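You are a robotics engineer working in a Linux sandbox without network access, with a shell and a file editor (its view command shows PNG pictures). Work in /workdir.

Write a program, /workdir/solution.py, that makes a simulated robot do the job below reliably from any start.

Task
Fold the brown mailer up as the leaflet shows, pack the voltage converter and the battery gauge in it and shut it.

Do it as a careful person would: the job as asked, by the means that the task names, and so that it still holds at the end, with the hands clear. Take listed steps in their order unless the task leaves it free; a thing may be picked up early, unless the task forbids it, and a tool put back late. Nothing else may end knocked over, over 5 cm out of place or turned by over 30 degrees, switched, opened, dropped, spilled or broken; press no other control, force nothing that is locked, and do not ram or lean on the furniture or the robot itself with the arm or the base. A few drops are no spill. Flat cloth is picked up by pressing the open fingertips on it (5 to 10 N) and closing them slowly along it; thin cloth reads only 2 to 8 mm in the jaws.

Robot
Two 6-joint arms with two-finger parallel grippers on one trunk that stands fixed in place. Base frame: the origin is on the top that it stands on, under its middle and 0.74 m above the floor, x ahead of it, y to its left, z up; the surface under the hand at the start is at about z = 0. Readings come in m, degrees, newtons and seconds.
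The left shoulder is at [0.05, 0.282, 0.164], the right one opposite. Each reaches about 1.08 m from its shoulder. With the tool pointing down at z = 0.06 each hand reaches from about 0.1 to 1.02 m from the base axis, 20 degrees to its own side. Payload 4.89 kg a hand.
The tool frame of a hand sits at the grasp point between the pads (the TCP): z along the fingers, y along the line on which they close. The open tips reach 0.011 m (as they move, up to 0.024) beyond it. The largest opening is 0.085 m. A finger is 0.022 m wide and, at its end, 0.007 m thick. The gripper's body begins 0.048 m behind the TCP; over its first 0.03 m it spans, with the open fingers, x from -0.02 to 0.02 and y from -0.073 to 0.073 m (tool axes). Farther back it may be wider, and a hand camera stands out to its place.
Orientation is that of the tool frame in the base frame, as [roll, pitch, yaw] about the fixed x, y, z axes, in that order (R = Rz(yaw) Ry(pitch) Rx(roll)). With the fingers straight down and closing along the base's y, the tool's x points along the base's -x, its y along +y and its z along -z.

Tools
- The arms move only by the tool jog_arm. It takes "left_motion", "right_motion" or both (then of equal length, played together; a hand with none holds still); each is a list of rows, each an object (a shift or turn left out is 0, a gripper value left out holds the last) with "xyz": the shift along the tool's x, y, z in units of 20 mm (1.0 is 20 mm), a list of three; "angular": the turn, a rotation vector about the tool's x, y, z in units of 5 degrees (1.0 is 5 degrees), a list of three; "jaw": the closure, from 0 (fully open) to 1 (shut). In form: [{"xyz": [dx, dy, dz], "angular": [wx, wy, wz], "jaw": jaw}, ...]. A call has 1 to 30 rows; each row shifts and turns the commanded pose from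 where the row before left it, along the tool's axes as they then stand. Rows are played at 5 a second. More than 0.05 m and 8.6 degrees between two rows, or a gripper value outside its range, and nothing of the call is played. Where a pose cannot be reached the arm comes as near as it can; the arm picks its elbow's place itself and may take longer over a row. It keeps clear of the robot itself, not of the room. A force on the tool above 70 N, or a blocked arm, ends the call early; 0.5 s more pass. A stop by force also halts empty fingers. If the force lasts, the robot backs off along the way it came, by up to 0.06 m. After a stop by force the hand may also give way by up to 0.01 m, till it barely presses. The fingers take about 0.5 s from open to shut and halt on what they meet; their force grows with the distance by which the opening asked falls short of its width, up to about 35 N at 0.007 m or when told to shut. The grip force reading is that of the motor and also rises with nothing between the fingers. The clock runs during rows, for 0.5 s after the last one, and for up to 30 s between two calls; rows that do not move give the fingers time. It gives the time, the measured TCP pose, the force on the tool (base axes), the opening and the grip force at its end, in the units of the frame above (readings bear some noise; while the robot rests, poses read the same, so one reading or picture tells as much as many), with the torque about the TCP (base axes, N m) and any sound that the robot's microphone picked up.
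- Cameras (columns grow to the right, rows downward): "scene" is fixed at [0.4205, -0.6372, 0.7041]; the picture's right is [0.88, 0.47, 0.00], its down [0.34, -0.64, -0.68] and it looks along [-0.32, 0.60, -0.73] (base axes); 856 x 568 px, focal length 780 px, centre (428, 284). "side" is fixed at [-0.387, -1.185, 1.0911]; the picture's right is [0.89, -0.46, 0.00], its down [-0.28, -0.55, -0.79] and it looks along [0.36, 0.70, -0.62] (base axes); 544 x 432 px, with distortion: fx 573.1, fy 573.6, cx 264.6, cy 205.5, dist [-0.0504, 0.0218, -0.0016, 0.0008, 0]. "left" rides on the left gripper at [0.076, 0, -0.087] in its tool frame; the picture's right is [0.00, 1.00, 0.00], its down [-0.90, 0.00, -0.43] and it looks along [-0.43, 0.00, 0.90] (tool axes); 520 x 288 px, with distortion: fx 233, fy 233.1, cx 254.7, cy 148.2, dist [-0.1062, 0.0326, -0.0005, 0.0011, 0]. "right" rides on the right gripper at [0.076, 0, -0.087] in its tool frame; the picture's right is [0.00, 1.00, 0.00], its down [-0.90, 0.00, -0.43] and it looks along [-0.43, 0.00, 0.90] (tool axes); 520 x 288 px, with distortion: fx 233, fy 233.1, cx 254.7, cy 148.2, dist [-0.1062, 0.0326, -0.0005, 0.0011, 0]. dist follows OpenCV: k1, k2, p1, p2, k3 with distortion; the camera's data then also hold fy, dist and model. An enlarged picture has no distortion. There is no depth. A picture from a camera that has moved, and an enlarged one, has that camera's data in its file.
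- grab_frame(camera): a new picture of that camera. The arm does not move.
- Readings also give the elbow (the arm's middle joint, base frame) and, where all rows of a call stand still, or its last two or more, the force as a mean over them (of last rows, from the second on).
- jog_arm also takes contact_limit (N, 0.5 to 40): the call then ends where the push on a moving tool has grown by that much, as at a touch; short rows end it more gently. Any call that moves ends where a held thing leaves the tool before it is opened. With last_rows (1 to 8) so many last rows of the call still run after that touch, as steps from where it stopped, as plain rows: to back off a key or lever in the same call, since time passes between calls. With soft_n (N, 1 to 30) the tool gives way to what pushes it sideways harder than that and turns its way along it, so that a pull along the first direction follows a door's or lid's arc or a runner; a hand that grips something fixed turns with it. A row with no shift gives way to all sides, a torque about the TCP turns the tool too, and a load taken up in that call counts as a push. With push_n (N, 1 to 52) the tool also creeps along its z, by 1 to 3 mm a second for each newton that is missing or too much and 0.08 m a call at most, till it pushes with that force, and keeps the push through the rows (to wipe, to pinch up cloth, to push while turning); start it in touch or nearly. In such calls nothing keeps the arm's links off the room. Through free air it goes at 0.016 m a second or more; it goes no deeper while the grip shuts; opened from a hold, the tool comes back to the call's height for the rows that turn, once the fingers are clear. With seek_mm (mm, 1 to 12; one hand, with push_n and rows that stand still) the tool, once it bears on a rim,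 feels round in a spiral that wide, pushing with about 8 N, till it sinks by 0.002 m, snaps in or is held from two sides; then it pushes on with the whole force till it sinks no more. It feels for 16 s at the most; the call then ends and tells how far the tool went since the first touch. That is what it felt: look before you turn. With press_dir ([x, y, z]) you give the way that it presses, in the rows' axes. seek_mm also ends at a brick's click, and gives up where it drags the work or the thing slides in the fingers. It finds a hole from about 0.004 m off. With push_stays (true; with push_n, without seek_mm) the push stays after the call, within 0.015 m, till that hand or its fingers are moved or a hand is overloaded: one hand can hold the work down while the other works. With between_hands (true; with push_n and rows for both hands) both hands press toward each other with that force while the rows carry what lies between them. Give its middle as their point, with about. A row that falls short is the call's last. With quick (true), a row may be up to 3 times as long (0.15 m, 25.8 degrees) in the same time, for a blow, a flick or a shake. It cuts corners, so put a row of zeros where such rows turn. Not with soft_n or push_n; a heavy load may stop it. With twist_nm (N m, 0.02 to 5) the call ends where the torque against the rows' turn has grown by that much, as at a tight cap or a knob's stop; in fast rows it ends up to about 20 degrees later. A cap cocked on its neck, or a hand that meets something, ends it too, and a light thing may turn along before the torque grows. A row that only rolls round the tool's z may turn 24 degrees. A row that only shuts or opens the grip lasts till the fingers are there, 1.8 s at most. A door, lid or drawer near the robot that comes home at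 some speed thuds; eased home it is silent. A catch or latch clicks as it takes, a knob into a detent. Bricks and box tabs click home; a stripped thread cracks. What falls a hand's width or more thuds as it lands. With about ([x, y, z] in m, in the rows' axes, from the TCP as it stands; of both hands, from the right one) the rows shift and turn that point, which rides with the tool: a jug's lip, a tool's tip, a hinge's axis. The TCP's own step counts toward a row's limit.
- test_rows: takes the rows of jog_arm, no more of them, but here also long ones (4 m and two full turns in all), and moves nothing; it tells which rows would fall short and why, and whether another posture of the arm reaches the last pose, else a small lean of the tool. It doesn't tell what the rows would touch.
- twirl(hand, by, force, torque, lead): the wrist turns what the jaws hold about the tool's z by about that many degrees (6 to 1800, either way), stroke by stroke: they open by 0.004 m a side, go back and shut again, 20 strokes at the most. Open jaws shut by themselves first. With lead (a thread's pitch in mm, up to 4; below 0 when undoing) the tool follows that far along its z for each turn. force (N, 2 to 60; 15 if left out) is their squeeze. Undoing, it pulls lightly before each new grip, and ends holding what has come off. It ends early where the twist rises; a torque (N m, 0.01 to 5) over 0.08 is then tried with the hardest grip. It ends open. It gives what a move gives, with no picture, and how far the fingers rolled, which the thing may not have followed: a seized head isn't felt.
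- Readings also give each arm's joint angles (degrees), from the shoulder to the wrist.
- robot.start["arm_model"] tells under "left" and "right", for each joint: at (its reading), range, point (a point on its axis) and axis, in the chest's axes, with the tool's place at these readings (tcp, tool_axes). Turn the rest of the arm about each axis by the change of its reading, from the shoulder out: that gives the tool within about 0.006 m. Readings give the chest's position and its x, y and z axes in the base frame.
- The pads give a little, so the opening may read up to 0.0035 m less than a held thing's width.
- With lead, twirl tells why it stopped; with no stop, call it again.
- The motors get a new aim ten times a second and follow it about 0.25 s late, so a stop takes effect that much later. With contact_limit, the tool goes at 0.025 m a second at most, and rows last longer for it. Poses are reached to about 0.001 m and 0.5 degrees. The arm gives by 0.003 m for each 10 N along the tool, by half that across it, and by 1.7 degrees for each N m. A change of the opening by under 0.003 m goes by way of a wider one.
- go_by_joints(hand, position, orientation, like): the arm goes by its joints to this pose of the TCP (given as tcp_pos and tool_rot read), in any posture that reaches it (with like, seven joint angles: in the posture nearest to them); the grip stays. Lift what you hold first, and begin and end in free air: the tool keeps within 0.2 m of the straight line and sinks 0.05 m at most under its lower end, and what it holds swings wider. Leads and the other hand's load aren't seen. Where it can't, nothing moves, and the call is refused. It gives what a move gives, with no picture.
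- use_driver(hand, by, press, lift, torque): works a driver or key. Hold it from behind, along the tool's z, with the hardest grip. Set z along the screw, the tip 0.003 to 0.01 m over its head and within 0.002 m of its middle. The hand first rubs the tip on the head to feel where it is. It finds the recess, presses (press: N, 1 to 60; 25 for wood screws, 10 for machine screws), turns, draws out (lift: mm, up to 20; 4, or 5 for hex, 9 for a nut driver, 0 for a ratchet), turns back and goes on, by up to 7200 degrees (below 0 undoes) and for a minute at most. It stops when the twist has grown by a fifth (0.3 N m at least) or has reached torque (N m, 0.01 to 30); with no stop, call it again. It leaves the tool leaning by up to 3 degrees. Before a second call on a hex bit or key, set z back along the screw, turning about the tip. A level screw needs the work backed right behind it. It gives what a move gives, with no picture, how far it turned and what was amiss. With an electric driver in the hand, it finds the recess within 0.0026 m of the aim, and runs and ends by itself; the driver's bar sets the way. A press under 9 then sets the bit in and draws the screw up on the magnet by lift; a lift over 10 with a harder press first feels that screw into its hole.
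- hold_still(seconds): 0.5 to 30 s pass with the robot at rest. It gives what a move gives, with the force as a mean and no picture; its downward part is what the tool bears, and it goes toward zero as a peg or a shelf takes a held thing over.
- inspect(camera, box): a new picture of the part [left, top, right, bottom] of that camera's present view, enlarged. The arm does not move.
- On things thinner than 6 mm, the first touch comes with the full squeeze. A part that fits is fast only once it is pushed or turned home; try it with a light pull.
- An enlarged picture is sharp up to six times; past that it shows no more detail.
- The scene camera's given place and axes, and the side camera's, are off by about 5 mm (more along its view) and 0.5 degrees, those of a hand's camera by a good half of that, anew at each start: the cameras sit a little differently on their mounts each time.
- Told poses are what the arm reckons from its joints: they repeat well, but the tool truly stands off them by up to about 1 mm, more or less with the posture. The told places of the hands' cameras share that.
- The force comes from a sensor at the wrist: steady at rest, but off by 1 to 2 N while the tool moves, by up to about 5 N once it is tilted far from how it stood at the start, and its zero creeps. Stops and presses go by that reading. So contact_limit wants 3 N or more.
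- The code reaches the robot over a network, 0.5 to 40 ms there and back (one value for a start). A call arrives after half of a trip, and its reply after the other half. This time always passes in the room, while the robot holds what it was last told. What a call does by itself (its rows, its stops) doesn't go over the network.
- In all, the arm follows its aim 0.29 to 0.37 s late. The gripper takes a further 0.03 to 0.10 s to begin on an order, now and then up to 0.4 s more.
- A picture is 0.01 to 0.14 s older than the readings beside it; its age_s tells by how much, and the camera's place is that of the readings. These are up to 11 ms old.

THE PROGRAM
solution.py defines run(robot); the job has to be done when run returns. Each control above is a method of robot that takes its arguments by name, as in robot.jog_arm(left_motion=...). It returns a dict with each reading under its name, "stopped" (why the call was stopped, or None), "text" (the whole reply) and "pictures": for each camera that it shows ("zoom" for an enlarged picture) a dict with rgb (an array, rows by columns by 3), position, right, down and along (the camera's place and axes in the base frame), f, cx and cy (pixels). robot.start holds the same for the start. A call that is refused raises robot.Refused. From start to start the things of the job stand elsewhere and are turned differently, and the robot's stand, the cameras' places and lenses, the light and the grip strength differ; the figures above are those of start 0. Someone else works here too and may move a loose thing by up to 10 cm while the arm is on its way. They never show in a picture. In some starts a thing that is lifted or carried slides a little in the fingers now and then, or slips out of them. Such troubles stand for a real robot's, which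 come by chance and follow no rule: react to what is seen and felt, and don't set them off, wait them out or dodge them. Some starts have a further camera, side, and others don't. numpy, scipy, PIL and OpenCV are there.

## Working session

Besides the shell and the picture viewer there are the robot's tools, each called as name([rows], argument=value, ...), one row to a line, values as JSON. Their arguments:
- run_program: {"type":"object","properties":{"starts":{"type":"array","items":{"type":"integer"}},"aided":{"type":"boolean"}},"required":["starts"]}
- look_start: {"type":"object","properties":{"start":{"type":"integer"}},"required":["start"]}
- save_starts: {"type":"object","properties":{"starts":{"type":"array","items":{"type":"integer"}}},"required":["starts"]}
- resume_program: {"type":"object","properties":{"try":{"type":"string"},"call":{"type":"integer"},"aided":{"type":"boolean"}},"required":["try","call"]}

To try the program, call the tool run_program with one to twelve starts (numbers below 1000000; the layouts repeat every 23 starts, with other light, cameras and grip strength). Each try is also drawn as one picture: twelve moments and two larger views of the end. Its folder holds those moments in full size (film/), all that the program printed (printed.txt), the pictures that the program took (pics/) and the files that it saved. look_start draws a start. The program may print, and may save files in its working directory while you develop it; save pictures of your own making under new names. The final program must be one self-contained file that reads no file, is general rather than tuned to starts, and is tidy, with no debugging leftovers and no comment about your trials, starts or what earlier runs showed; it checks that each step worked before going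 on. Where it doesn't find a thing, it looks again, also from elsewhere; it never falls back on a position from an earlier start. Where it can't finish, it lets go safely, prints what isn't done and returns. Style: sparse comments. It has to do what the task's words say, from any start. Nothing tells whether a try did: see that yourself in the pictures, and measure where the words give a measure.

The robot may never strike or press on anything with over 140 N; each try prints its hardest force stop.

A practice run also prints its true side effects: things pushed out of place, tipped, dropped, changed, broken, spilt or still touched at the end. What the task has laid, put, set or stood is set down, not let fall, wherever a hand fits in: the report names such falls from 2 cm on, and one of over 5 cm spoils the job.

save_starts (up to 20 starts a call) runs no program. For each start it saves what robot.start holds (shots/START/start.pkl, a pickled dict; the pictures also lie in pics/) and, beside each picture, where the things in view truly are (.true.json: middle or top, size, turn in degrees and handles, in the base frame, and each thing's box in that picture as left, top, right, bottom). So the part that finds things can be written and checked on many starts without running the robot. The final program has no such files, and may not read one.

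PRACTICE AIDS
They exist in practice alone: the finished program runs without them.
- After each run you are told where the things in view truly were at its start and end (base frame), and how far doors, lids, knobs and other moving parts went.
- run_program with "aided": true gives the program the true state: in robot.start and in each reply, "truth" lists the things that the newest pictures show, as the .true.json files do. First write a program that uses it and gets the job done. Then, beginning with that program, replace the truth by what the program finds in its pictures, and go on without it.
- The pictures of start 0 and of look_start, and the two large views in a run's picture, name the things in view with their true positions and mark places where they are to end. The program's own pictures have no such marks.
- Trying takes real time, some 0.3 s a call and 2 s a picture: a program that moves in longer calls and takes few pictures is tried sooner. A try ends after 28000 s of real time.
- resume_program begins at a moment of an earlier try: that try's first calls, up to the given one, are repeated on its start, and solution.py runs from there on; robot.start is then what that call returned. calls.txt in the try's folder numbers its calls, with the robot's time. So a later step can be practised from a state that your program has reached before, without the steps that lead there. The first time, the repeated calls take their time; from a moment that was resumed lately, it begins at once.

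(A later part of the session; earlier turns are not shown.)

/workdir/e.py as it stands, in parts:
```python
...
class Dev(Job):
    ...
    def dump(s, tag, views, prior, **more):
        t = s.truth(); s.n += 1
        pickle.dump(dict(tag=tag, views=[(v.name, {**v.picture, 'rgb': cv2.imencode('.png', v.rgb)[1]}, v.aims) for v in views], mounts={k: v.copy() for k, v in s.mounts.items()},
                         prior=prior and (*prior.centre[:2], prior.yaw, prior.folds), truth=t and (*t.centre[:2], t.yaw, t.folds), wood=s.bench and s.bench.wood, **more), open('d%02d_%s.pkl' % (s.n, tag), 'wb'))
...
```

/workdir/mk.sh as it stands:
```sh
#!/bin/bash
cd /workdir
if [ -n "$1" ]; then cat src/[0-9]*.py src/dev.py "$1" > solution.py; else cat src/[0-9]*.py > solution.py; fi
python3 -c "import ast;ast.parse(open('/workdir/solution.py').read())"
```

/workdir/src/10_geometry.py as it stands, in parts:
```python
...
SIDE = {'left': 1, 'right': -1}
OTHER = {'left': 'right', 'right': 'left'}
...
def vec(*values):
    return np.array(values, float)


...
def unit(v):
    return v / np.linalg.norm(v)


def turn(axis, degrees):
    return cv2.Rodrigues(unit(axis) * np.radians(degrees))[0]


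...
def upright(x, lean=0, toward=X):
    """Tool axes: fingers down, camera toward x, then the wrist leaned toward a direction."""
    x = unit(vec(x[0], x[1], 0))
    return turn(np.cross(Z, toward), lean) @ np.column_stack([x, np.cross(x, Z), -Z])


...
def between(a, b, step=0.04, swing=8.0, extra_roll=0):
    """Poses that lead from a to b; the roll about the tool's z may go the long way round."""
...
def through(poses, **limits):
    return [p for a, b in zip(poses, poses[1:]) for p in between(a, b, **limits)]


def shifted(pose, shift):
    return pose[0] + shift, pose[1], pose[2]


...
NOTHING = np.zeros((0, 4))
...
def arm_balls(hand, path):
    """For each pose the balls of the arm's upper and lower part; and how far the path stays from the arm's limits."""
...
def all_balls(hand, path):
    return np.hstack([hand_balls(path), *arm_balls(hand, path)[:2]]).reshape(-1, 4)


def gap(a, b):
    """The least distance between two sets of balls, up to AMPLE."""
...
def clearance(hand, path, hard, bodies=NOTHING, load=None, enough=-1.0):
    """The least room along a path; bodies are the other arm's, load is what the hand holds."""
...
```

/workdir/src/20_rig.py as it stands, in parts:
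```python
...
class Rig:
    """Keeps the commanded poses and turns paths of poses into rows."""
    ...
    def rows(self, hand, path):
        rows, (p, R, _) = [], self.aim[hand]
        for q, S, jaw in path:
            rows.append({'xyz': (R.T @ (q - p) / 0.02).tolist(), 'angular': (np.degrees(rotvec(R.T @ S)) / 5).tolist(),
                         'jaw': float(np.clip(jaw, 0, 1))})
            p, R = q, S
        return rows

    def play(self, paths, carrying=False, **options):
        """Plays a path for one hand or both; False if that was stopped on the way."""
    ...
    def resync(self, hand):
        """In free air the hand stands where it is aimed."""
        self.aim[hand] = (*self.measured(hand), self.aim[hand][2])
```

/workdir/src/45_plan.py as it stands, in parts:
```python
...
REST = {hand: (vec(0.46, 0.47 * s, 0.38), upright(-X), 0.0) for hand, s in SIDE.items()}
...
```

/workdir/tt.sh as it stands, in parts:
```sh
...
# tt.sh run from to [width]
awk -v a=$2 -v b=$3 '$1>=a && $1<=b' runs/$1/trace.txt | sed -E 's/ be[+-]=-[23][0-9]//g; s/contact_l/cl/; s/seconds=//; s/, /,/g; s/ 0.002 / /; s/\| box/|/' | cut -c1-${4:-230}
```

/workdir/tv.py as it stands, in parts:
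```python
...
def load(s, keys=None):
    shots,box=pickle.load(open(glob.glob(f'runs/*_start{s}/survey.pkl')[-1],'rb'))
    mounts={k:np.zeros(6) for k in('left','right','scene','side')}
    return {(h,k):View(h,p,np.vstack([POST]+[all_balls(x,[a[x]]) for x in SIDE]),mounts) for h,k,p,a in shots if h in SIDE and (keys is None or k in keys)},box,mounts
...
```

```bash
cd /workdir; cat > tw.sh <<'EOF'
#!/bin/bash
# tw.sh run from to hand : one hand and the wall folds only
awk -v a=$2 -v b=$3 '$1>=a && $1<=b' runs/$1/trace.txt | python3 -c "
import sys,re
for l in sys.stdin:
    p=l.strip().split('|'); h=[x for x in p[1:-1] if x.strip().startswith('$4')]
    f=' '.join(x for x in p[-1].split() if re.match(r'(${5:-[oti][+-]|back|front})=',x))
    print(re.sub(r' \d+ j| seconds|contact_l','',p[0]), h[0].replace(', ',',').strip()[2:] if h else '', f)
"
EOF
chmod +x tw.sh; ./tw.sh 049_start20 160 174 l '[oti]\+|back';  ./tw.sh 049_start20 222 233 l '[oti]-|back'; ./tw.sh 049_start5 239 252 l '[oti]-|back'; ./tw.sh 049_start6 323 335 r '[oti]-|back'; grep click runs/049_start{20,5,6}/log.txt | cut -c1-90
```

```text
160 R=7   [212.4,-16.0,39.4] o0.0 F[-0.8,-0.0,1.1] i+=9 t+=10 o+=14 back=84
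161 L=30   [116.1,-15.1,127.9] o0.0 F[-1.6,-0.9,1.2] i+=5 t+=6 o+=79 back=84
162 L=24   [82.5,-13.8,53.7] o14.1 F[-2.7,1.0,-1.4] i+=101 t+=72 o+=89 back=85
163 L=3   [84.8,-15.0,53.9] o9.7 F[0.9,0.3,-1.4] i+=110 t+=70 o+=90 back=85
164 L=2   [84.9,-13.7,52.3] o9.2 F[1.4,0.3,1.1] i+=110 t+=70 o+=90 back=85
165 L=2   [85.0,-13.5,50.3] o9.2 F[0.6,1.5,5.5] i+=110 t+=70 o+=90 back=85
166 L=2   [84.9,-12.6,48.9] o9.2 F[1.7,4.6,10.3] i+=109 t+=71 o+=90 back=85
167 L=2   [84.8,-12.7,48.0] o9.7 F[1.7,3.3,16.8] i+=102 t+=78 o+=90 back=85
168 L=2   [84.8,-13.3,45.8] o9.7 F[1.6,3.5,19.6] i+=100 t+=80 o+=90 back=85
169 L=2   [85.2,-13.0,45.9] o9.7 F[0.4,1.2,2.6] i+=100 t+=80 o+=90 back=85
170 L=2   [83.4,-14.4,45.9] o29.6 F[-1.7,-0.1,1.1] i+=100 t+=79 o+=90 back=85
171 L=3   [83.7,-43.4,98.2] o29.6 F[-1.1,0.1,0.8] i+=100 t+=79 o+=90 back=85
172 L=29   [80.9,-8.0,118.5] o0.0 F[-0.8,-0.1,0.8] i+=100 t+=79 o+=90 back=85
173 L=1   [81.2,-9.5,96.4] o0.0 F[-0.7,-0.2,0.7] i+=100 t+=79 o+=90 back=85
174 L=14 =12 STOP  [79.6,-9.2,87.6] o0.0 F[-2.3,-1.0,3.4] i+=96 t+=83 o+=90 back=85
222 R=7   [-211.4,-10.5,41.8] o0.0 F[-1.6,2.1,0.7] back=87 o-=15 t-=10 i-=9
223 L=30   [-116.3,-10.8,131.2] o0.0 F[-0.6,1.1,0.3] back=87 o-=80 t-=6 i-=5
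224 L=24   [-82.2,-11.1,56.9] o15.1 F[2.7,0.8,-2.3] back=87 o-=89 t-=78 i-=92
225 L=3   [-84.3,-10.7,57.5] o9.2 F[0.3,0.9,-2.6] back=87 o-=90 t-=70 i-=110
226 L=2   [-85.0,-10.3,55.6] o9.7 F[0.4,0.3,0.4] back=87 o-=90 t-=71 i-=109
227 L=2   [-84.9,-10.1,54.2] o9.7 F[1.0,-0.0,4.7] back=87 o-=90 t-=71 i-=109
228 L=2   [-84.9,-10.1,53.9] o9.7 F[1.8,-2.8,11.5] back=87 o-=90 t-=73 i-=107
229 L=2   [-85.2,-10.1,52.9] o9.7 F[3.5,-4.6,16.4] back=87 o-=90 t-=80 i-=100
230 L=3   [-85.1,-10.0,53.4] o9.7 F[-0.1,-0.4,-0.7] back=87 o-=90 t-=81 i-=100
231 L=2   [-85.1,-10.0,53.4] o30.0 F[-0.5,-0.1,-0.1] back=87 o-=90 t-=80 i-=99
232 L=4   [-85.1,-19.7,112.9] o30.0 F[-0.5,0.1,-0.1] back=87 o-=90 t-=80 i-=99
233 L=7   [-85.8,-8.0,118.5] o0.0 F[0.2,1.0,0.3] back=87 o-=90 t-=80 i-=99
239 R=7   [-213.4,-15.8,40.8] o0.0 F[-2.7,-0.5,1.1] i-=8 t-=9 o-=15 back=89
240 L=30   [-115.9,-13.9,129.5] o0.0 F[-0.7,-0.0,1.2] i-=5 t-=6 o-=80 back=88
241 L=24   [-84.3,-13.8,55.8] o9.5 F[-1.7,-1.0,-3.2] i-=110 t-=70 o-=90 back=88
242 L=3   [-84.7,-14.7,55.7] o9.1 F[-1.4,-0.9,-2.2] i-=111 t-=69 o-=90 back=88
243 L=2   [-84.4,-13.5,54.8] o9.1 F[0.4,-1.1,3.7] i-=111 t-=69 o-=90 back=88
244 L=2   [-85.4,-13.0,54.4] o9.1 F[1.2,-1.6,9.3] i-=111 t-=69 o-=90 back=88
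245 L=2   [-84.6,-12.0,52.4] o9.1 F[1.5,0.6,11.2] i-=111 t-=69 o-=90 back=88
246 L=2   [-84.6,-12.2,52.2] o9.1 F[1.7,0.0,18.5] i-=110 t-=70 o-=90 back=88
247 L=2   [-84.3,-12.1,51.3] o9.5 F[3.2,-0.3,23.6] i-=103 t-=78 o-=90 back=88
248 L=2   [-84.6,-12.3,50.5] o9.5 F[3.5,-1.7,27.5] i-=99 t-=81 o-=90 back=88
249 L=5   [-85.4,-11.7,50.4] o9.5 F[0.0,0.6,1.2] i-=98 t-=82 o-=90 back=88
250 L=2   [-85.1,-12.3,50.9] o30.4 F[-0.0,-0.1,0.9] i-=98 t-=81 o-=90 back=88
251 L=3   [-84.9,-34.6,106.1] o30.4 F[0.2,-0.3,0.4] i-=98 t-=81 o-=90 back=88
252 L=8   [-85.5,-8.2,118.2] o0.0 F[0.0,0.0,0.5] i-=98 t-=81 o-=90 back=88
323 R=30   [-114.7,-18.0,130.2] o0.0 F[-0.4,0.1,0.9] back=82 o-=80 t-=6 i-=5
324 R=24   [-84.3,-17.9,54.8] o9.7 F[-3.4,-0.1,-3.4] back=82 o-=90 t-=70 i-=110
325 R=3   [-84.4,-17.5,55.1] o9.7 F[-3.8,-0.5,-3.7] back=82 o-=90 t-=70 i-=110
326 R=2   [-85.3,-17.2,53.5] o9.7 F[-3.6,0.9,0.4] back=82 o-=90 t-=70 i-=110
327 R=2   [-85.0,-16.9,53.2] o9.7 F[-5.6,1.0,7.9] back=82 o-=90 t-=70 i-=110
328 R=2   [-85.4,-16.6,52.0] o9.7 F[-4.0,3.7,10.4] back=82 o-=90 t-=70 i-=110
329 R=2   [-85.1,-16.6,51.5] o9.7 F[-6.3,4.8,18.8] back=82 o-=90 t-=70 i-=110
330 R=2   [-85.2,-16.7,51.2] o9.7 F[-9.3,5.0,27.1] back=82 o-=90 t-=71 i-=109
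331 R=2   [-85.4,-15.2,50.2] o9.7 F[-8.8,3.5,30.6] back=82 o-=90 t-=80 i-=101
332 R=4   [-85.5,-15.2,50.2] o9.7 F[-2.1,0.0,4.3] back=82 o-=90 t-=80 i-=101
333 R=2   [-84.0,-16.0,49.4] o30.4 F[-0.7,0.9,0.3] back=82 o-=90 t-=78 i-=101
334 R=3   [-83.9,-30.4,108.3] o30.4 F[-0.6,-0.3,0.9] back=82 o-=90 t-=78 i-=101
335 R=4   [-81.0,-9.2,118.7] o0.0 F[-0.0,0.3,0.5] back=82 o-=90 t-=78 i-=101
runs/049_start20/log.txt:   [168] ['heard: click']
runs/049_start20/log.txt:   [229] ['heard: click', 'hardest press of base, trunk or arm so
runs/049_start5/log.txt:   [248] ['heard: click']
runs/049_start5/log.txt:   [313] ['heard: click']
runs/049_start6/log.txt:   [331] ['heard: click', 'stops so far: 1, the hardest at 70 N']
runs/049_start6/log.txt:   [398] ['heard: click', 'stops so far: 1, the hardest at 70 N']
```

```bash
cd /workdir; for r in 13 3 5 20 6 0; do echo "== $r"; python3 - $r <<'EOF'
import re,sys
last=None; out=[]
for l in open('runs/049_start%s/trace.txt'%sys.argv[1]):
    f=dict(x.split('=') for x in l.split('|')[-1].split() if '=' in x)
    b=int(f.get('back',0))
    if b>60 and (last is None or abs(b-last)>=1):
        w=l.split(); out.append('%s(t%s):%d[%s]'%(w[0],w[1],b,','.join(k+f[k] for k in ('be+','be-','o+','o-') if k in f and not -36<int(f[k])<-20 and not 85<int(f[k])<96)))
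        last=b
print(' '.join(out[:26]).replace('[]',''))
EOF
done
```

```text
== 13
174(t486):128 175(t488):122 176(t490):144[be+-13,be--13] 177(t511):153[be+-48,be--48] 178(t514):92 199(t594):91 200(t601):90 201(t605):89 214(t640):87 216(t648):86 218(t656):84[be+146] 219(t657):82[be+155] 220(t661):79[be+153] 225(t678):80 234(t704):81 278(t779):84[o+52] 288(t824):83[o+52] 289(t828):81[o+51] 309(t880):82[be-145,o+51] 310(t881):81[be-155,o+51] 313(t893):80[o+51] 320(t913):93[o+51] 321(t914):92[o+51] 322(t917):87[o+51,o-16]
== 3
187(t527):128 188(t529):123 189(t532):144[be+-13,be--13] 190(t552):152[be+-45,be--45] 191(t555):92 211(t623):91 212(t628):88 226(t667):87 227(t668):86 230(t682):83[be+143] 231(t683):81[be+151] 232(t687):79[be+150] 237(t706):80 245(t732):81 301(t857):80[o+52] 302(t859):79[o+52] 316(t892):80[o+52] 320(t907):81[be-147,o+52] 321(t908):80[be-157,o+52] 324(t920):78[o+52] 331(t941):79[o+51] 371(t1000):82[o+51]
== 5
199(t543):128 200(t545):123 201(t548):144[be+-11,be--11] 202(t568):154[be+-52,be--52] 203(t571):93 222(t630):92 223(t631):90 224(t638):88 225(t638):87 226(t645):84[be-130] 227(t646):81[be-150] 228(t651):77[be-148] 230(t658):78[be-85] 232(t667):79[be-85] 233(t669):80[be-85] 237(t678):93[be-85,o+3] 239(t681):89[be-85,o-15] 240(t688):88[o-80] 371(t1046):85 394(t1115):83 508(t1426):86 509(t1429):91
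== 20
106(t310):128 107(t312):124 108(t314):146[be+-16,be--16] 109(t335):155[be+-55,be--55] 110(t337):94 128(t391):93 129(t393):92 143(t426):91 144(t427):90 147(t441):86[be+133] 148(t442):84[be+152] 162(t492):85 220(t661):87
== 6
264(t852):128 265(t855):123 266(t857):144[be+-11,be--11] 267(t878):155[be+-53,be--53] 268(t880):93 290(t960):92 291(t967):89 292(t969):88 309(t1019):87[be-136] 310(t1020):84[be-155] 311(t1024):81[be-154] 319(t1050):82 408(t1291):83
== 0
141(t428):128 142(t431):124 143(t433):144[be+-12,be--12] 144(t454):155[be+-55,be--55] 145(t457):94 146(t458):93 165(t535):91 166(t538):89 180(t574):88 182(t588):87[be-132] 183(t589):84[be-151] 184(t594):81[be-150] 195(t625):82[o-16] 197(t637):83 302(t942):91
```

```bash
cd /workdir
cat > x.py <<'EOF'
def run(robot):
    import pickle
    rig = Rig(robot); rng = np.random.default_rng(1); data = []
    rig.play({h: through([rig.aim[h], (vec(0.5, 0.3 * s, 0.33), upright(-X), 0.0)]) for h, s in SIDE.items()})
    for h in SIDE: rig.resync(h)
    def rand(h):
        while True:
            p = vec(rng.uniform(0.1, 0.4), rng.uniform(-0.3, 0.3), rng.uniform(0.03, 0.15))
            pose = p, upright(turn(Z, rng.uniform(0, 360)) @ X, rng.uniform(0, 35), turn(Z, rng.uniform(0, 360)) @ X), float(rng.choice([0, 1, 0.5]))
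            if arm_balls(h, [pose])[2] > 0.02 and clearance(h, [pose], NOTHING) > 0.01: return pose
    t0 = time.time()
    while len(data) < 260 and time.time() - t0 < 1500:
        h = rng.choice(list(SIDE)); o = OTHER[h]
        if len(data) % 4 == 3:
            A = REST[o]; B = rand(h); B = (vec(0.06, 0.42 * SIDE[o], B[0][2]) + 0.1 * turn(Z, -SIDE[o] * rng.uniform(10, 110)) @ X, *B[1:])
        else:
            A, B = rand(o), rand(h)
        body = all_balls(o, [A])
        if gap(all_balls(h, [B]), body) > -0.01: continue
        d = unit(vec(rng.normal(0.3, 0.6), SIDE[h] * rng.uniform(0.3, 1), rng.uniform(0, 0.5)))
        dist = lambda pose: (cdist(all_balls(h, [pose])[:, :3], body[:, :3]) - all_balls(h, [pose])[:, 3:] - body[:, 3]).min()
        k = next((k for k in np.arange(0, 0.4, 0.005) if dist(shifted(B, k * d)) > 0.07), None)
        if k is None: continue
        line = [shifted(B, (k - 0.005 * i) * d) for i in range(20)]
        if arm_balls(h, line)[2] < 0.01 or clearance(h, line, NOTHING) < 0.005: continue
        up = lambda p: (vec(*p[0][:2], 0.33), p[1], p[2])
        pa = [rig.aim[o]] + between(rig.aim[o], A, 9, 999 ) ; pb = [rig.aim[h]] + between(rig.aim[h], line[0], 9, 999)
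        n = 5
        pa = [between(rig.aim[o], A, np.linalg.norm(A[0] - rig.aim[o][0]) / n + 1e-6, 999)][0]; pb = between(rig.aim[h], line[0], np.linalg.norm(line[0][0] - rig.aim[h][0]) / n + 1e-6, 999)
        if len(pa) != n or len(pb) != n or arm_balls(o, [rig.aim[o]] + pa)[2] < 0.01 or arm_balls(h, [rig.aim[h]] + pb)[2] < 0.01: continue
        if min(gap(all_balls(o, [a]), all_balls(h, [b])) for a, b in zip(pa, pb)) < 0.029: continue
        pa += [A] * len(line); pb += line
        try: r = robot.test_rows(**{o + '_motion': rig.rows(o, pa), h + '_motion': rig.rows(h, pb)})
        except robot.Refused as e: print('refused', e); continue
        data.append((h, A, pb, r['text']))
        if len(data) < 4: print(r['text'][:700], list(r))
    pickle.dump(data, open('probe.pkl', 'wb')); print(len(data), time.time() - t0)
EOF
./mk.sh x.py
```

```text
(no output)
```

run_program(starts=[0])

```text
start 0: the program ran to its end; ended at 45 s after 261 calls; force stops 0; side effects: none; picture: runs/050_start0/film.png
truly, at the start (base frame, m): brown mailer middle [0.148, 0.132, 0.002], turned -64.0 degrees; voltage converter middle [0.207, -0.283, 0.012], turned 102.0 degrees; brown mailer inside top [0.151, 0.133, 0.003], turned -64.0 degrees; battery gauge middle [0.107, -0.103, 0.009], turned 23.0 degrees; mailer leaflet middle [0.51, 0.003, 0.133], turned -88.0 degrees; brown mailer tuck flap middle [0.36, 0.235, 0.002], turned to -0.0 degrees (shut 90.0, open 0.0); brown mailer lid middle [0.292, 0.202, 0.002], turned to -0.0 degrees (shut 90.0, open 0.0); brown mailer right lid wing middle [0.335, 0.113, 0.002], turned to 0.0 degrees (shut 90.0, open 0.0); brown mailer left lid wing middle [0.249, 0.29, 0.002], turned to 0.0 degrees (shut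 90.0, open 0.0); brown mailer back wall middle [0.221, 0.167, 0.002], turned to -0.0 degrees (shut 90.0, open 0.0); brown mailer right back ear middle [0.266, 0.07, 0.002], turned to 0.0 degrees (shut 90.0, open 0.0); brown mailer left back ear middle [0.172, 0.263, 0.002], turned to 0.0 degrees (shut 90.0, open 0.0); brown mailer right inner wall middle [0.228, -0.033, 0.002], turned to -0.0 degrees (shut 90.0, open 0.0)
truly, at the end (base frame, m): brown mailer middle [0.148, 0.132, 0.002], turned -64.0 degrees; voltage converter middle [0.207, -0.283, 0.012], turned 102.0 degrees; brown mailer inside top [0.151, 0.133, 0.003], turned -64.0 degrees; battery gauge middle [0.107, -0.103, 0.009], turned 23.0 degrees; brown mailer tuck flap middle [0.36, 0.235, 0.002], turned to -0.0 degrees (shut 90.0, open 0.0); mailer leaflet middle [0.51, 0.003, 0.133], turned -88.0 degrees; brown mailer lid middle [0.292, 0.202, 0.002], turned to -0.0 degrees (shut 90.0, open 0.0); brown mailer right lid wing middle [0.335, 0.113, 0.002], turned to 0.0 degrees (shut 90.0, open 0.0); brown mailer left lid wing middle [0.249, 0.29, 0.002], turned to 0.0 degrees (shut 90.0, open 0.0)
truly, parts that move: brown mailer tuck flap turns from 90 (shut) to 0 (open) degrees: -0 at the start, -0 to -0 on the way, -0 at the end; brown mailer lid turns from 90 (shut) to 0 (open) degrees: -0 at the start, -0 to -0 on the way, -0 at the end; brown mailer right lid wing turns from 90 (shut) to 0 (open) degrees: 0 at the start, 0 to 0 on the way, 0 at the end; brown mailer left lid wing turns from 90 (shut) to 0 (open) degrees: 0 at the start, 0 to 0 on the way, 0 at the end; brown mailer back wall turns from 90 (shut) to 0 (open) degrees: -0 at the start, -0 to -0 on the way, -0 at the end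; brown mailer right back ear turns from 90 (shut) to 0 (open) degrees: 0 at the start, 0 to 0 on the way, 0 at the end; brown mailer left back ear turns from 90 (shut) to 0 (open) degrees: 0 at the start, 0 to 0 on the way, 0 at the end; brown mailer right inner wall turns from 90 (shut) to 0 (open) degrees: -0 at the start, -0 to -0 on the way, -0 at the end
every row is in reach ['stopped', 'text', 'every row is in reach', 'pictures']
every row is in reach ['stopped', 'text', 'every row is in reach', 'pictures']
right hand would fall short: row 25 (row 25: the arm would meet the other arm; short by 0.006 m and 0.0 degrees; another posture of the arm reaches the last pose) ['stopped', 'text', 'right hand would fall short', 'pictures']
260 179.81701040267944
```

```bash
cd /workdir; ./mk.sh e0.py; cp solution.py /tmp/S.py; cat > t.py <<'EOF'
import sys; sys.path.insert(0,'/tmp')
from S import *
import collections
D=pickle.load(open('runs/050_start0/probe.pkl','rb'))
hn=['pad']*6+['fing']*2+['knuck']*6+['body']*4+['back']*2+['cam']*2+['wr']*6
names=hn+['sh']*3+['sh2']*3+['upper']*9+['elbow']*4+['fore']*11+['w1']*5+['w2']*4
res=[]
for h,A,pb,text in D:
    m=re.search(r'row (\d+): the arm would meet the other arm; short by ([\d.]+) m and ([\d.]+)',text)
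    B=all_balls(OTHER[h],[A])
    def d(pose):
        a=all_balls(h,[pose]); M=cdist(a[:,:3],B[:,:3])-a[:,3:]-B[:,3]; i,j=np.unravel_index(M.argmin(),M.shape); return M[i,j],names[i],names[j],i,j
    if not m:
        if 'every' in text: res.append(('free',*min((d(p) for p in pb[5:]))))
        continue
    k=int(m[1])
    if k<=6: res.append(('early',*d(pb[k-1]))); continue
    res.append(('hit',*d(pb[k-2])))
G=collections.defaultdict(list)
for t,g,a,b,i,j in res: G[t,tuple(sorted((a,b)))].append(round(g*1000))
for k in sorted(G): print(k,sorted(G[k]))
print(collections.Counter(re.sub(r'[\d.]+','',t)[:90] for *_,t in D))
EOF
python3 t.py
```

```text
('free', ('back', 'back')) [-13, -8]
('free', ('back', 'body')) [-10, -1]
('free', ('back', 'cam')) [-21, -13, -12, -9, -3, 11]
('free', ('back', 'knuck')) [-24, -21, -16, -6, -2, 4, 5]
('free', ('back', 'w2')) [16]
('free', ('back', 'wr')) [0, 3, 20]
('free', ('body', 'cam')) [-1, -1, 0]
('free', ('body', 'knuck')) [-4]
('free', ('cam', 'cam')) [-20, -9, -1]
('free', ('cam', 'fing')) [-20]
('free', ('cam', 'fore')) [-3, 9, 10, 14, 21]
('free', ('cam', 'knuck')) [-23, -16, -9, -7, -3, -1, 2, 7, 10, 10, 19, 41]
('free', ('cam', 'pad')) [-19, -15, -13]
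('free', ('cam', 'sh2')) [3]
('free', ('cam', 'upper')) [-9, -2, 27]
('free', ('cam', 'w1')) [0]
('free', ('cam', 'w2')) [-2, 7, 24]
('free', ('cam', 'wr')) [-18, -17, -13, -12, -10, -6, -6, -3, 1, 2, 3, 5, 5, 12, 16, 39, 54]
('free', ('fing', 'knuck')) [-13, -10, -8]
('free', ('fore', 'knuck')) [10]
('free', ('fore', 'w2')) [3]
('free', ('knuck', 'knuck')) [-20, -15, -5, -2, -1, 6, 8, 13]
('free', ('knuck', 'pad')) [-19, -10, -9, -2, 10, 46]
('free', ('knuck', 'w2')) [20, 33]
('free', ('knuck', 'wr')) [7, 12]
('free', ('upper', 'w1')) [-7]
('free', ('upper', 'w2')) [-1]
('free', ('w1', 'w2')) [0]
('free', ('w2', 'w2')) [-8, -7, -3, -3, -2, 4, 8, 12]
('free', ('w2', 'wr')) [-1, 1, 1, 4, 4, 4, 5, 8, 14, 15, 16, 18, 22]
('free', ('wr', 'wr')) [-2, 0, 4, 7, 10]
('hit', ('back', 'cam')) [-8]
('hit', ('back', 'sh2')) [2, 8, 13, 19, 21, 24]
('hit', ('back', 'upper')) [13, 27, 29]
('hit', ('back', 'wr')) [-3, -2, -1, 2]
('hit', ('cam', 'cam')) [-3]
('hit', ('cam', 'fore')) [-1, 1, 3]
('hit', ('cam', 'sh2')) [-7, 3, 10]
('hit', ('cam', 'upper')) [-2, 5, 8, 10, 10, 12, 14, 14, 15, 15, 16, 18, 21]
('hit', ('cam', 'w1')) [-6, 7]
('hit', ('cam', 'w2')) [-7]
('hit', ('cam', 'wr')) [-12, -11, -7, -4]
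('hit', ('elbow', 'wr')) [40]
('hit', ('fing', 'sh2')) [25]
('hit', ('fore', 'knuck')) [6, 8, 13, 13, 16]
('hit', ('fore', 'pad')) [34]
('hit', ('fore', 'w1')) [13]
('hit', ('fore', 'w2')) [3, 3, 4, 4, 10]
('hit', ('fore', 'wr')) [6, 12]
('hit', ('knuck', 'sh2')) [3, 4, 5, 6, 6, 6, 8, 10, 20, 22, 24, 26, 26, 28, 33, 34, 37, 38, 41]
('hit', ('knuck', 'upper')) [38]
('hit', ('knuck', 'w2')) [9, 10]
('hit', ('knuck', 'wr')) [2, 3, 6, 14]
('hit', ('pad', 'sh2')) [7, 12, 19, 21, 28]
('hit', ('pad', 'w2')) [-3]
('hit', ('pad', 'wr')) [5, 23]
('hit', ('upper', 'w2')) [-2, 6, 14]
('hit', ('upper', 'wr')) [-2, 20, 24, 25]
('hit', ('w1', 'w2')) [6, 9]
('hit', ('w1', 'wr')) [-5, -3]
('hit', ('w2', 'w2')) [-7, -6, -2, -2, 3, 5, 5]
('hit', ('w2', 'wr')) [-5, -3, -3, -3, -2, -2, -1, 0, 2, 2, 2, 2, 4, 5, 7, 12]
('hit', ('wr', 'wr')) [-3, 1, 2, 3, 4, 4, 5, 6]
Counter({'every row is in reach': 126, 'right hand would fall short: row ,  (row : the arm would meet the other arm; short by  m a': 11, 'right hand would fall short: row , , , ,  (row : the arm would meet the other arm; short b': 11, 'left hand would fall short: row ,  (row : the arm would meet the other arm; short by  m an': 10, 'left hand would fall short: row  (row : the arm would meet the other arm; short by  m and ': 10, 'left hand would fall short: row , , ,  (row : the arm would meet the other arm; short by  ': 10, 'right hand would fall short: row  (row : the arm would meet the other arm; short by  m and': 9, 'right hand would fall short: row , , ,  (row : the arm would meet the other arm; short by ': 8, 'right hand would fall short: row , ,  (row : the arm would meet the other arm; short by  m': 8, 'left hand would fall short: row , ,  (row : the arm would meet the other arm; short by  m ': 8, 'right hand would fall short: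 row , , , , , ,  (row : the arm would meet the other arm; sho': 7, 'left hand would fall short: row , , , , , , ,  (row : the arm would meet the other arm; sh': 6, 'left hand would fall short: row , , , ,  (row : the arm would meet the other arm; short by': 6, 'left hand would fall short: row , , , , ,  (row : the arm would meet the other arm; short ': 5, 'right hand would fall short: row , , , , , , ,  (row : the arm would meet the other arm; s': 5, 'right hand would fall short: row , , , , , , , , ,  (row : the arm would meet the other ar': 4, 'right hand would fall short: row , , , , , , , ,  (row : the arm would meet the other arm;': 3, 'left hand would fall short: row , , , , , ,  (row : the arm would meet the other arm; shor': 3, 'right hand would fall short: row , , , , ,  (row : the arm would meet the other arm; short': 3, 'left hand would fall short: row , , , , , , , , , ,  (row : the arm would meet the other a': 2, 'left hand would fall short: row , , , , , , , , ,  (row : the arm would meet the other arm': 2, 'right hand would fall short: row , , , , , , , , , , , , , , , , , , , ,  (row : the arm w': 1, 'left hand would fall short: row , , , , , , , ,  (row : the arm would meet the other arm; ': 1, 'left hand would fall short: row , , , , , , , , , , ,  (row : the arm would meet the other': 1})
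```

```bash
cd /workdir; cat > t2.py <<'EOF'
import sys; sys.path.insert(0,'/tmp')
from S import *
D=pickle.load(open('runs/050_start0/probe.pkl','rb'))
hn=['pad']*6+['fing']*2+['knuck']*6+['body']*4+['back']*2+['cam']*2+['wr']*6
names=hn+['sh']*3+['sh2']*3+['upper']*9+['elbow']*4+['fore']*11+['w1']*5+['w2']*4
for h,A,pb,text in D:
    m=re.search(r'row (\d+): the arm would meet the other arm; short by ([\d.]+) m and ([\d.]+)',text)
    if not m or int(m[1])<=6: continue
    B=all_balls(OTHER[h],[A]); pose=pb[int(m[1])-2]
    a=all_balls(h,[pose]); M=cdist(a[:,:3],B[:,:3])-a[:,3:]-B[:,3]; i,j=np.unravel_index(M.argmin(),M.shape)
    if M[i,j]>0.019:
        s=SIDE[OTHER[h]]; T=lambda p:((p[:3]-vec(.06,.42*s,0))*vec(1,s,1)*1000).round().astype(int).tolist()
        print(h[0],names[i],names[j],j-len(hn),round(M[i,j]*1000),'own',T(a[i]),'other',T(B[j]),'tcp',T(pose[0]),'z',(pose[1][:,2]*vec(1,s,1)).round(2),'jaw',pose[2],m[1],m[2])
L=pickle.load(open('layouts.pkl','rb')); print(type(L), list(L.items())[0] if isinstance(L,dict) else L[0])
EOF
python3 t2.py | cut -c1-600; cat dry.py
```

```text
l pad fore 29 34 own [328, -532, 349] other [289, -468, 306] tcp [327, -537, 367] z [-0.09  0.01 -1.  ] jaw 1.0 18 0.005
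r pad sh2 5 21 own [148, -168, 206] other [71, -141, 164] tcp [192, -185, 198] z [ 0.16  0.36 -0.92] jaw 0.0 17 0.008
l knuck sh2 5 34 own [92, -244, 201] other [71, -141, 164] tcp [114, -280, 159] z [ 0.01 -0.   -1.  ] jaw 0.5 15 0.003
r pad wr -5 23 own [288, -640, 225] other [257, -581, 206] tcp [296, -646, 239] z [-0.54  0.05 -0.84] jaw 1.0 18 0.004
l knuck sh2 5 22 own [119, -212, 219] other [71, -141, 164] tcp [145, -250, 154] z [ 0.53  0.15 -0.83] jaw 0.5 19 0.006
r back upper 7 27 own [140, -155, 248] other [49, -130, 215] tcp [187, -173, 157] z [ 0.11 -0.08 -0.99] jaw 1.0 18 0.004
r knuck upper 8 38 own [49, -239, 233] other [37, -136, 267] tcp [79, -280, 172] z [-0.1  -0.12 -0.99] jaw 0.5 16 0.006
r back sh2 5 21 own [112, -214, 221] other [71, -141, 164] tcp [72, -240, 130] z [-0.56  0.08 -0.82] jaw 0.5 18 0.005
r pad sh2 5 28 own [46, -227, 137] other [71, -141, 164] tcp [65, -244, 149] z [ 0.11  0.25 -0.96] jaw 0.5 18 0.005
r knuck sh2 5 26 own [116, -220, 213] other [71, -141, 164] tcp [160, -217, 172] z [ 0.03 -0.   -1.  ] jaw 0.5 16 0.003
l cam upper 8 21 own [50, -233, 251] other [37, -136, 267] tcp [78, -344, 195] z [-0.17 -0.5  -0.85] jaw 0.5 18 0.003
l knuck sh2 5 37 own [163, -163, 230] other [71, -141, 164] tcp [199, -147, 164] z [-0.14  0.14 -0.98] jaw 1.0 15 0.006
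r fing sh2 5 25 own [124, -223, 173] other [71, -141, 164] tcp [119, -228, 163] z [-0.04  0.13 -0.99] jaw 1.0 17 0.004
l wr upper 10 20 own [114, -194, 383] other [13, -148, 369] tcp [116, -293, 137] z [ 0.01 -0.37 -0.93] jaw 1.0 18 0.006
l knuck sh2 5 28 own [5, -224, 179] other [71, -141, 164] tcp [21, -240, 105] z [-0.13  0.3  -0.94] jaw 1.0 17 0.007
l knuck sh2 5 24 own [164, -169, 193] other [71, -141, 164] tcp [189, -192, 144] z [-0.36 -0.34 -0.87] jaw 0.5 18 0.005
l knuck sh2 5 20 own [160, -183, 159] other [71, -141, 164] tcp [201, -192, 95] z [ 0.14  0.35 -0.93] jaw 1.0 18 0.004
r knuck sh2 5 33 own [170, -117, 203] other [71, -141, 164] tcp [197, -105, 151] z [-0.33  0.27 -0.91] jaw 0.5 16 0.007
r back sh2 5 19 own [161, -115, 194] other [71, -141, 164] tcp [184, -124, 94] z [-0.14  0.01 -0.99] jaw 1.0 19 0.006
l knuck sh2 5 26 own [112, -230, 196] other [71, -141, 164] tcp [91, -268, 155] z [-0.29  0.09 -0.95] jaw 0.5 16 0.003
l wr upper 11 24 own [47, -260, 413] other [1, -154, 421] tcp [48, -278, 149] z [ 0.   -0.07 -1.  ] jaw 0.5 18 0.008
r knuck sh2 5 38 own [167, -103, 110] other [71, -141, 164] tcp [215, -104, 50] z [ 0.04 -0.02 -1.  ] jaw 1.0 16 0.004
r back upper 7 29 own [115, -200, 245] other [49, -130, 215] tcp [142, -202, 145] z [-0.02  0.23 -0.97] jaw 0.0 17 0.007
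r wr upper 11 25 own [36, -264, 404] other [1, -154, 421] tcp [8, -274, 141] z [-0.1  -0.04 -0.99] jaw 0.5 18 0.004
l wr elbow 15 40 own [-46, -313, 534] other [-30, -183, 575] tcp [26, -369, 285] z [ 0.27 -0.21 -0.94] jaw 0.0 16 0.006
l knuck sh2 5 41 own [188, -135, 174] other [71, -141, 164] tcp [186, -165, 132] z [-0.51 -0.2  -0.84] jaw 1.0 14 0.006
r pad sh2 5 19 own [150, -183, 159] other [71, -141, 164] tcp [173, -191, 152] z [-0.27  0.34 -0.9 ] jaw 0.5 19 0.006
l back sh2 5 24 own [155, -137, 225] other [71, -141, 164] tcp [177, -201, 146] z [-0.03 -0.39 -0.92] jaw 0.5 20 0.005
<class 'dict'> (0, {'brown mailer': (0.148, 0.132, 0.002, -64.0), 'voltage converter': (0.207, -0.283, 0.012, 102.0), 'battery gauge': (0.107, -0.103, 0.009, 23.0), 'mailer leaflet': (0.51, 0.003, 0.133, -88.0), 'blue tray': None})
"""offline dry run on the surveyed benches: no pictures, nominal folds"""
import sys, traceback
exec(open('/workdir/solution.py').read())
from fake import Fake
B=pickle.load(open('benches.pkl','rb'))
class Dry(Job):
    def snap(s,hand): return None
    def confirm(s,hand): pass
    def look(s,hand,*a,**k):
        s.snap=lambda h:1; r=Job.look(s,hand,*a,**k)
        if not r: s.out.append('NOLOOK')
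        return r
    def locate(s,scans=(),views=None): views or s.look_round(s.mailer.at(0,.02,.03),-s.mailer.v)
    def lock_tab(s,*a): return True
    def pry(s,hand,pose): s.travel(hand,pose)
    def pinch(s,hand,path): s.rig.move(hand,path[1]); s.rig.grip(hand,1)
    def slide(s,place,hand,path):
        s.out.append('->%s(%.0f,%.0f,%.0f)'%(hand[0],*place.centre[:2]*100,place.yaw)); s.rig.press=lambda *a:0; Job.slide(s,place,hand,path)
    def arrange(s,f):
        w,h,p=Job.arrange(s,f); r=w.choose(h,s.mailer,s.room(),s.bench,-1,.02)[0]
        s.out.append('%s%s%.0f'%(h[0].upper(),'-0+'[w.end+1],r*1000)); return w,h,p
    def carry_thing(s,thing,spots,height):
        way=max(s.transfers(thing,spots,height),key=lambda w:w[0],default=None)
        if way is None: raise Trouble('no transfer')
        r,hand,grip,spot=way; s.travel(hand,grip[0]); b=thing.balls(.009,.01); s.things.remove(thing)
        s.load=np.column_stack([(b[:,:3]-grip[1][0])@grip[1][1],b[:,3]]); s.travel(hand,set_down(grip[1],thing,spot,height)[0]); s.load=None
        s.out.append('[%s%.0f (%.0f,%.0f)]'%(hand[0],r*1000,*spot.centre[:2]*100)); return spot
def dry(n):
    f=Fake(n); j=Dry(f); o=B[n]; j.out=[]; t=time.time()
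    for h in SIDE: f.put(h,REST[h])
    j.rig=Rig(f); j.rig.touch=lambda hand,shift,**k: j.rig.go(hand,shifted(j.rig.aim[hand],shift*.5))
    go=j.rig.go; j.rig.go=lambda *a,contact_limit=None,**k: go(*a,**k)
    op=j.rig.opening; j.rig.opening=lambda h: .0095 if j.rig.aim[h][2]==1 and abs(abs(j.mailer.local(j.rig.aim[h][0])[0])-.085)<.006 else op(h)
    j.mailer=Mailer(*o['m']); j.bench=b=Bench.__new__(Bench); b.__dict__.update(o['bench']); b.tray=Block(*o['tray'])
    j.fixed=np.vstack([b.leaflet_balls(),b.tray.balls(.006,.006,hollow=True)]); j.things=[Block(*t) for t in o['things'] if abs(t[0][1])<.38][:2]
    try:
        for name,step,done,scans in j.steps():
            j.out.append('| '+name.split()[0][:2]+name.split()[-1][:2])
            while not done():
                step(); j.clear_off()
                if scans is not None: j.locate()
    except Trouble as e: j.out.append('FAIL '+str(e)+' @'+'<'.join(x.name for x in traceback.extract_tb(e.__traceback__)[::-1][1:4]))
    print(n,'(%.0f,%.0f,%.0f)'%(o['m'][0]*100,o['m'][1]*100,o['m'][2]),*j.out,'cpu %.0f t %.0f'%(time.time()-t,f.t),flush=True)
    return j
if __name__=='__main__':
    for n in map(int,sys.argv[1:]): dry(n)
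```

```bash
cd /workdir; cat > t2.py <<'EOF'
import sys; sys.path.insert(0,'/tmp')
from S import *
import collections
D=pickle.load(open('runs/050_start0/probe.pkl','rb'))
hn=['pad']*6+['fing']*2+['knuck']*6+['body']*4+['back']*2+['cam']*2+['wr']*6
n=len(hn)
names=hn+['sh']*3+['sh2']*3+['upper']*9+['elbow']*4+['fore']*11+['w1']*5+['w2']*4
rows=[]
for h,A,pb,text in D:
    m=re.search(r'row (\d+): the arm would meet the other arm; short by ([\d.]+) m and ([\d.]+)',text)
    if not m or int(m[1])<=6: continue
    B=all_balls(OTHER[h],[A]); pose=pb[int(m[1])-2]
    a=all_balls(h,[pose]); M=cdist(a[:,:3],B[:,:3])-a[:,3:]-B[:,3]; i,j=np.unravel_index(M.argmin(),M.shape)
    if i<n and names[j] in('sh2','upper','elbow','fore'):
        k=M[:n,n:].min(0).argmin()+n
        l=(B[k,:3]-pose[0])@pose[1]; 
        near=l*(1-B[k,3]/np.linalg.norm((B[k,:3]-a[i,:3])))
        d=unit(a[i,:3]-B[k,:3]); surf=(B[k,:3]+B[k,3]*d-pose[0])@pose[1]
        rows.append((names[j],names[i],round(M[i,j]*1000),(surf*1000).round().astype(int).tolist(),pose[2]))
for r in sorted(rows): print(*r,end=' | ')
L=pickle.load(open('layouts.pkl','rb'))
print()
for k,v in L.items(): print(k,*[tuple(round(x*1000) for x in v[t][:2])+(int(v[t][3]),) if v[t] else None for t in ('voltage converter','battery gauge')],end=' | ')
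EOF
python3 t2.py
```

```text
elbow wr 40 [-69, 19, -301] 0.0 | fore cam -1 [102, 6, -112] 1.0 | fore cam 1 [99, 20, -103] 0.5 | fore cam 3 [109, -9, -103] 0.0 | fore knuck 6 [-8, -78, -66] 0.0 | fore knuck 8 [20, -72, -63] 0.0 | fore knuck 13 [2, -78, -84] 0.0 | fore knuck 13 [5, -75, -71] 1.0 | fore knuck 16 [-13, -76, -68] 1.0 | fore pad 34 [-8, -37, 39] 1.0 | fore wr 6 [23, 40, -154] 0.0 | fore wr 12 [-47, -21, -214] 0.0 | sh2 back 2 [-60, -4, -92] 0.0 | sh2 back 8 [-65, -6, -91] 0.0 | sh2 back 13 [-66, -17, -91] 0.5 | sh2 back 19 [-68, 20, -79] 1.0 | sh2 back 21 [-62, -13, -65] 0.5 | sh2 back 24 [-68, -20, -70] 0.5 | sh2 cam -7 [97, -11, -102] 1.0 | sh2 cam 3 [111, 1, -102] 0.0 | sh2 cam 10 [91, -22, -71] 1.0 | sh2 fing 25 [-35, -21, -1] 1.0 | sh2 knuck 3 [-14, -72, -65] 0.0 | sh2 knuck 4 [-5, -77, -69] 0.0 | sh2 knuck 5 [-18, -63, -33] 0.0 | sh2 knuck 6 [-23, 59, -59] 0.5 | sh2 knuck 6 [-14, -76, -63] 0.0 | sh2 knuck 6 [16, -74, -57] 0.0 | sh2 knuck 8 [-21, 63, -73] 0.5 | sh2 knuck 10 [-13, 77, -59] 0.5 | sh2 knuck 20 [13, -82, -63] 1.0 | sh2 knuck 22 [35, -69, -49] 0.5 | sh2 knuck 24 [12, 77, -22] 0.5 | sh2 knuck 26 [-34, 60, -22] 0.5 | sh2 knuck 26 [18, -75, -21] 0.5 | sh2 knuck 28 [-44, -56, -49] 1.0 | sh2 knuck 33 [18, 80, -14] 0.5 | sh2 knuck 34 [-16, -88, -25] 0.5 | sh2 knuck 37 [-11, -84, -23] 1.0 | sh2 knuck 38 [18, 92, -90] 1.0 | sh2 knuck 41 [31, -64, -8] 1.0 | sh2 pad 7 [-18, -21, 3] 0.5 | sh2 pad 12 [-18, -13, 26] 1.0 | sh2 pad 19 [-3, 53, 13] 0.5 | sh2 pad 21 [8, 75, 4] 0.0 | sh2 pad 28 [-39, 27, 13] 0.5 | upper back 13 [-64, 19, -90] 0.5 | upper back 27 [-84, 0, -86] 1.0 | upper back 29 [-82, -3, -73] 0.0 | upper cam -2 [100, 14, -89] 0.0 | upper cam 5 [105, 18, -108] 1.0 | upper cam 8 [109, 21, -92] 1.0 | upper cam 10 [89, -25, -123] 1.0 | upper cam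 10 [99, 32, -100] 1.0 | upper cam 12 [119, -5, -100] 1.0 | upper cam 14 [105, 32, -105] 0.0 | upper cam 14 [113, -25, -97] 0.5 | upper cam 15 [105, -26, -120] 0.0 | upper cam 15 [111, 25, -113] 0.0 | upper cam 16 [92, -37, -80] 1.0 | upper cam 18 [111, 26, -77] 0.5 | upper cam 21 [118, -11, -126] 0.5 | upper knuck 38 [-32, 91, -85] 0.5 | upper wr -2 [11, 32, -283] 0.5 | upper wr 20 [-43, -42, -268] 1.0 | upper wr 24 [-14, -62, -273] 0.5 | upper wr 25 [-43, 48, -274] 0.5 | 
0 (207, -283, 102) (107, -103, 23) | 1 (95, 209, -68) (330, 281, 140) | 2 (89, 209, 3) (221, 349, 39) | 3 (269, 182, 172) (224, 340, -95) | 4 (209, 290, 167) (5, 219, 75) | 5 (213, 263, -37) (166, 88, -56) | 6 (225, -220, 11) (226, -134, 118) | 7 (5, 221, 52) (110, 249, 31) | 8 (69, 195, 134) (172, 49, 113) | 9 (36, 147, -115) (95, 259, -106) | 10 (18, 273, 75) (229, 236, -60) | 11 (28, 278, 31) (236, 65, 79) | 12 (242, 158, 65) (59, 246, 23) | 13 (13, 202, -146) (232, 104, 5) | 14 (43, 150, 25) (346, 107, 119) | 15 (24, 200, -1) (120, 155, 77) | 16 (10, -227, 84) (11, -129, 178) | 17 (128, 215, 54) (265, 185, -56) | 18 (237, -194, -164) (9, -203, -95) | 19 (21, 136, -110) (241, 177, -138) | 20 (283, 222, 172) (188, 358, -164) | 21 (30, 184, 119) (243, 271, -134) | 22 (103, 265, -39) (234, 169, -101) | 
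```

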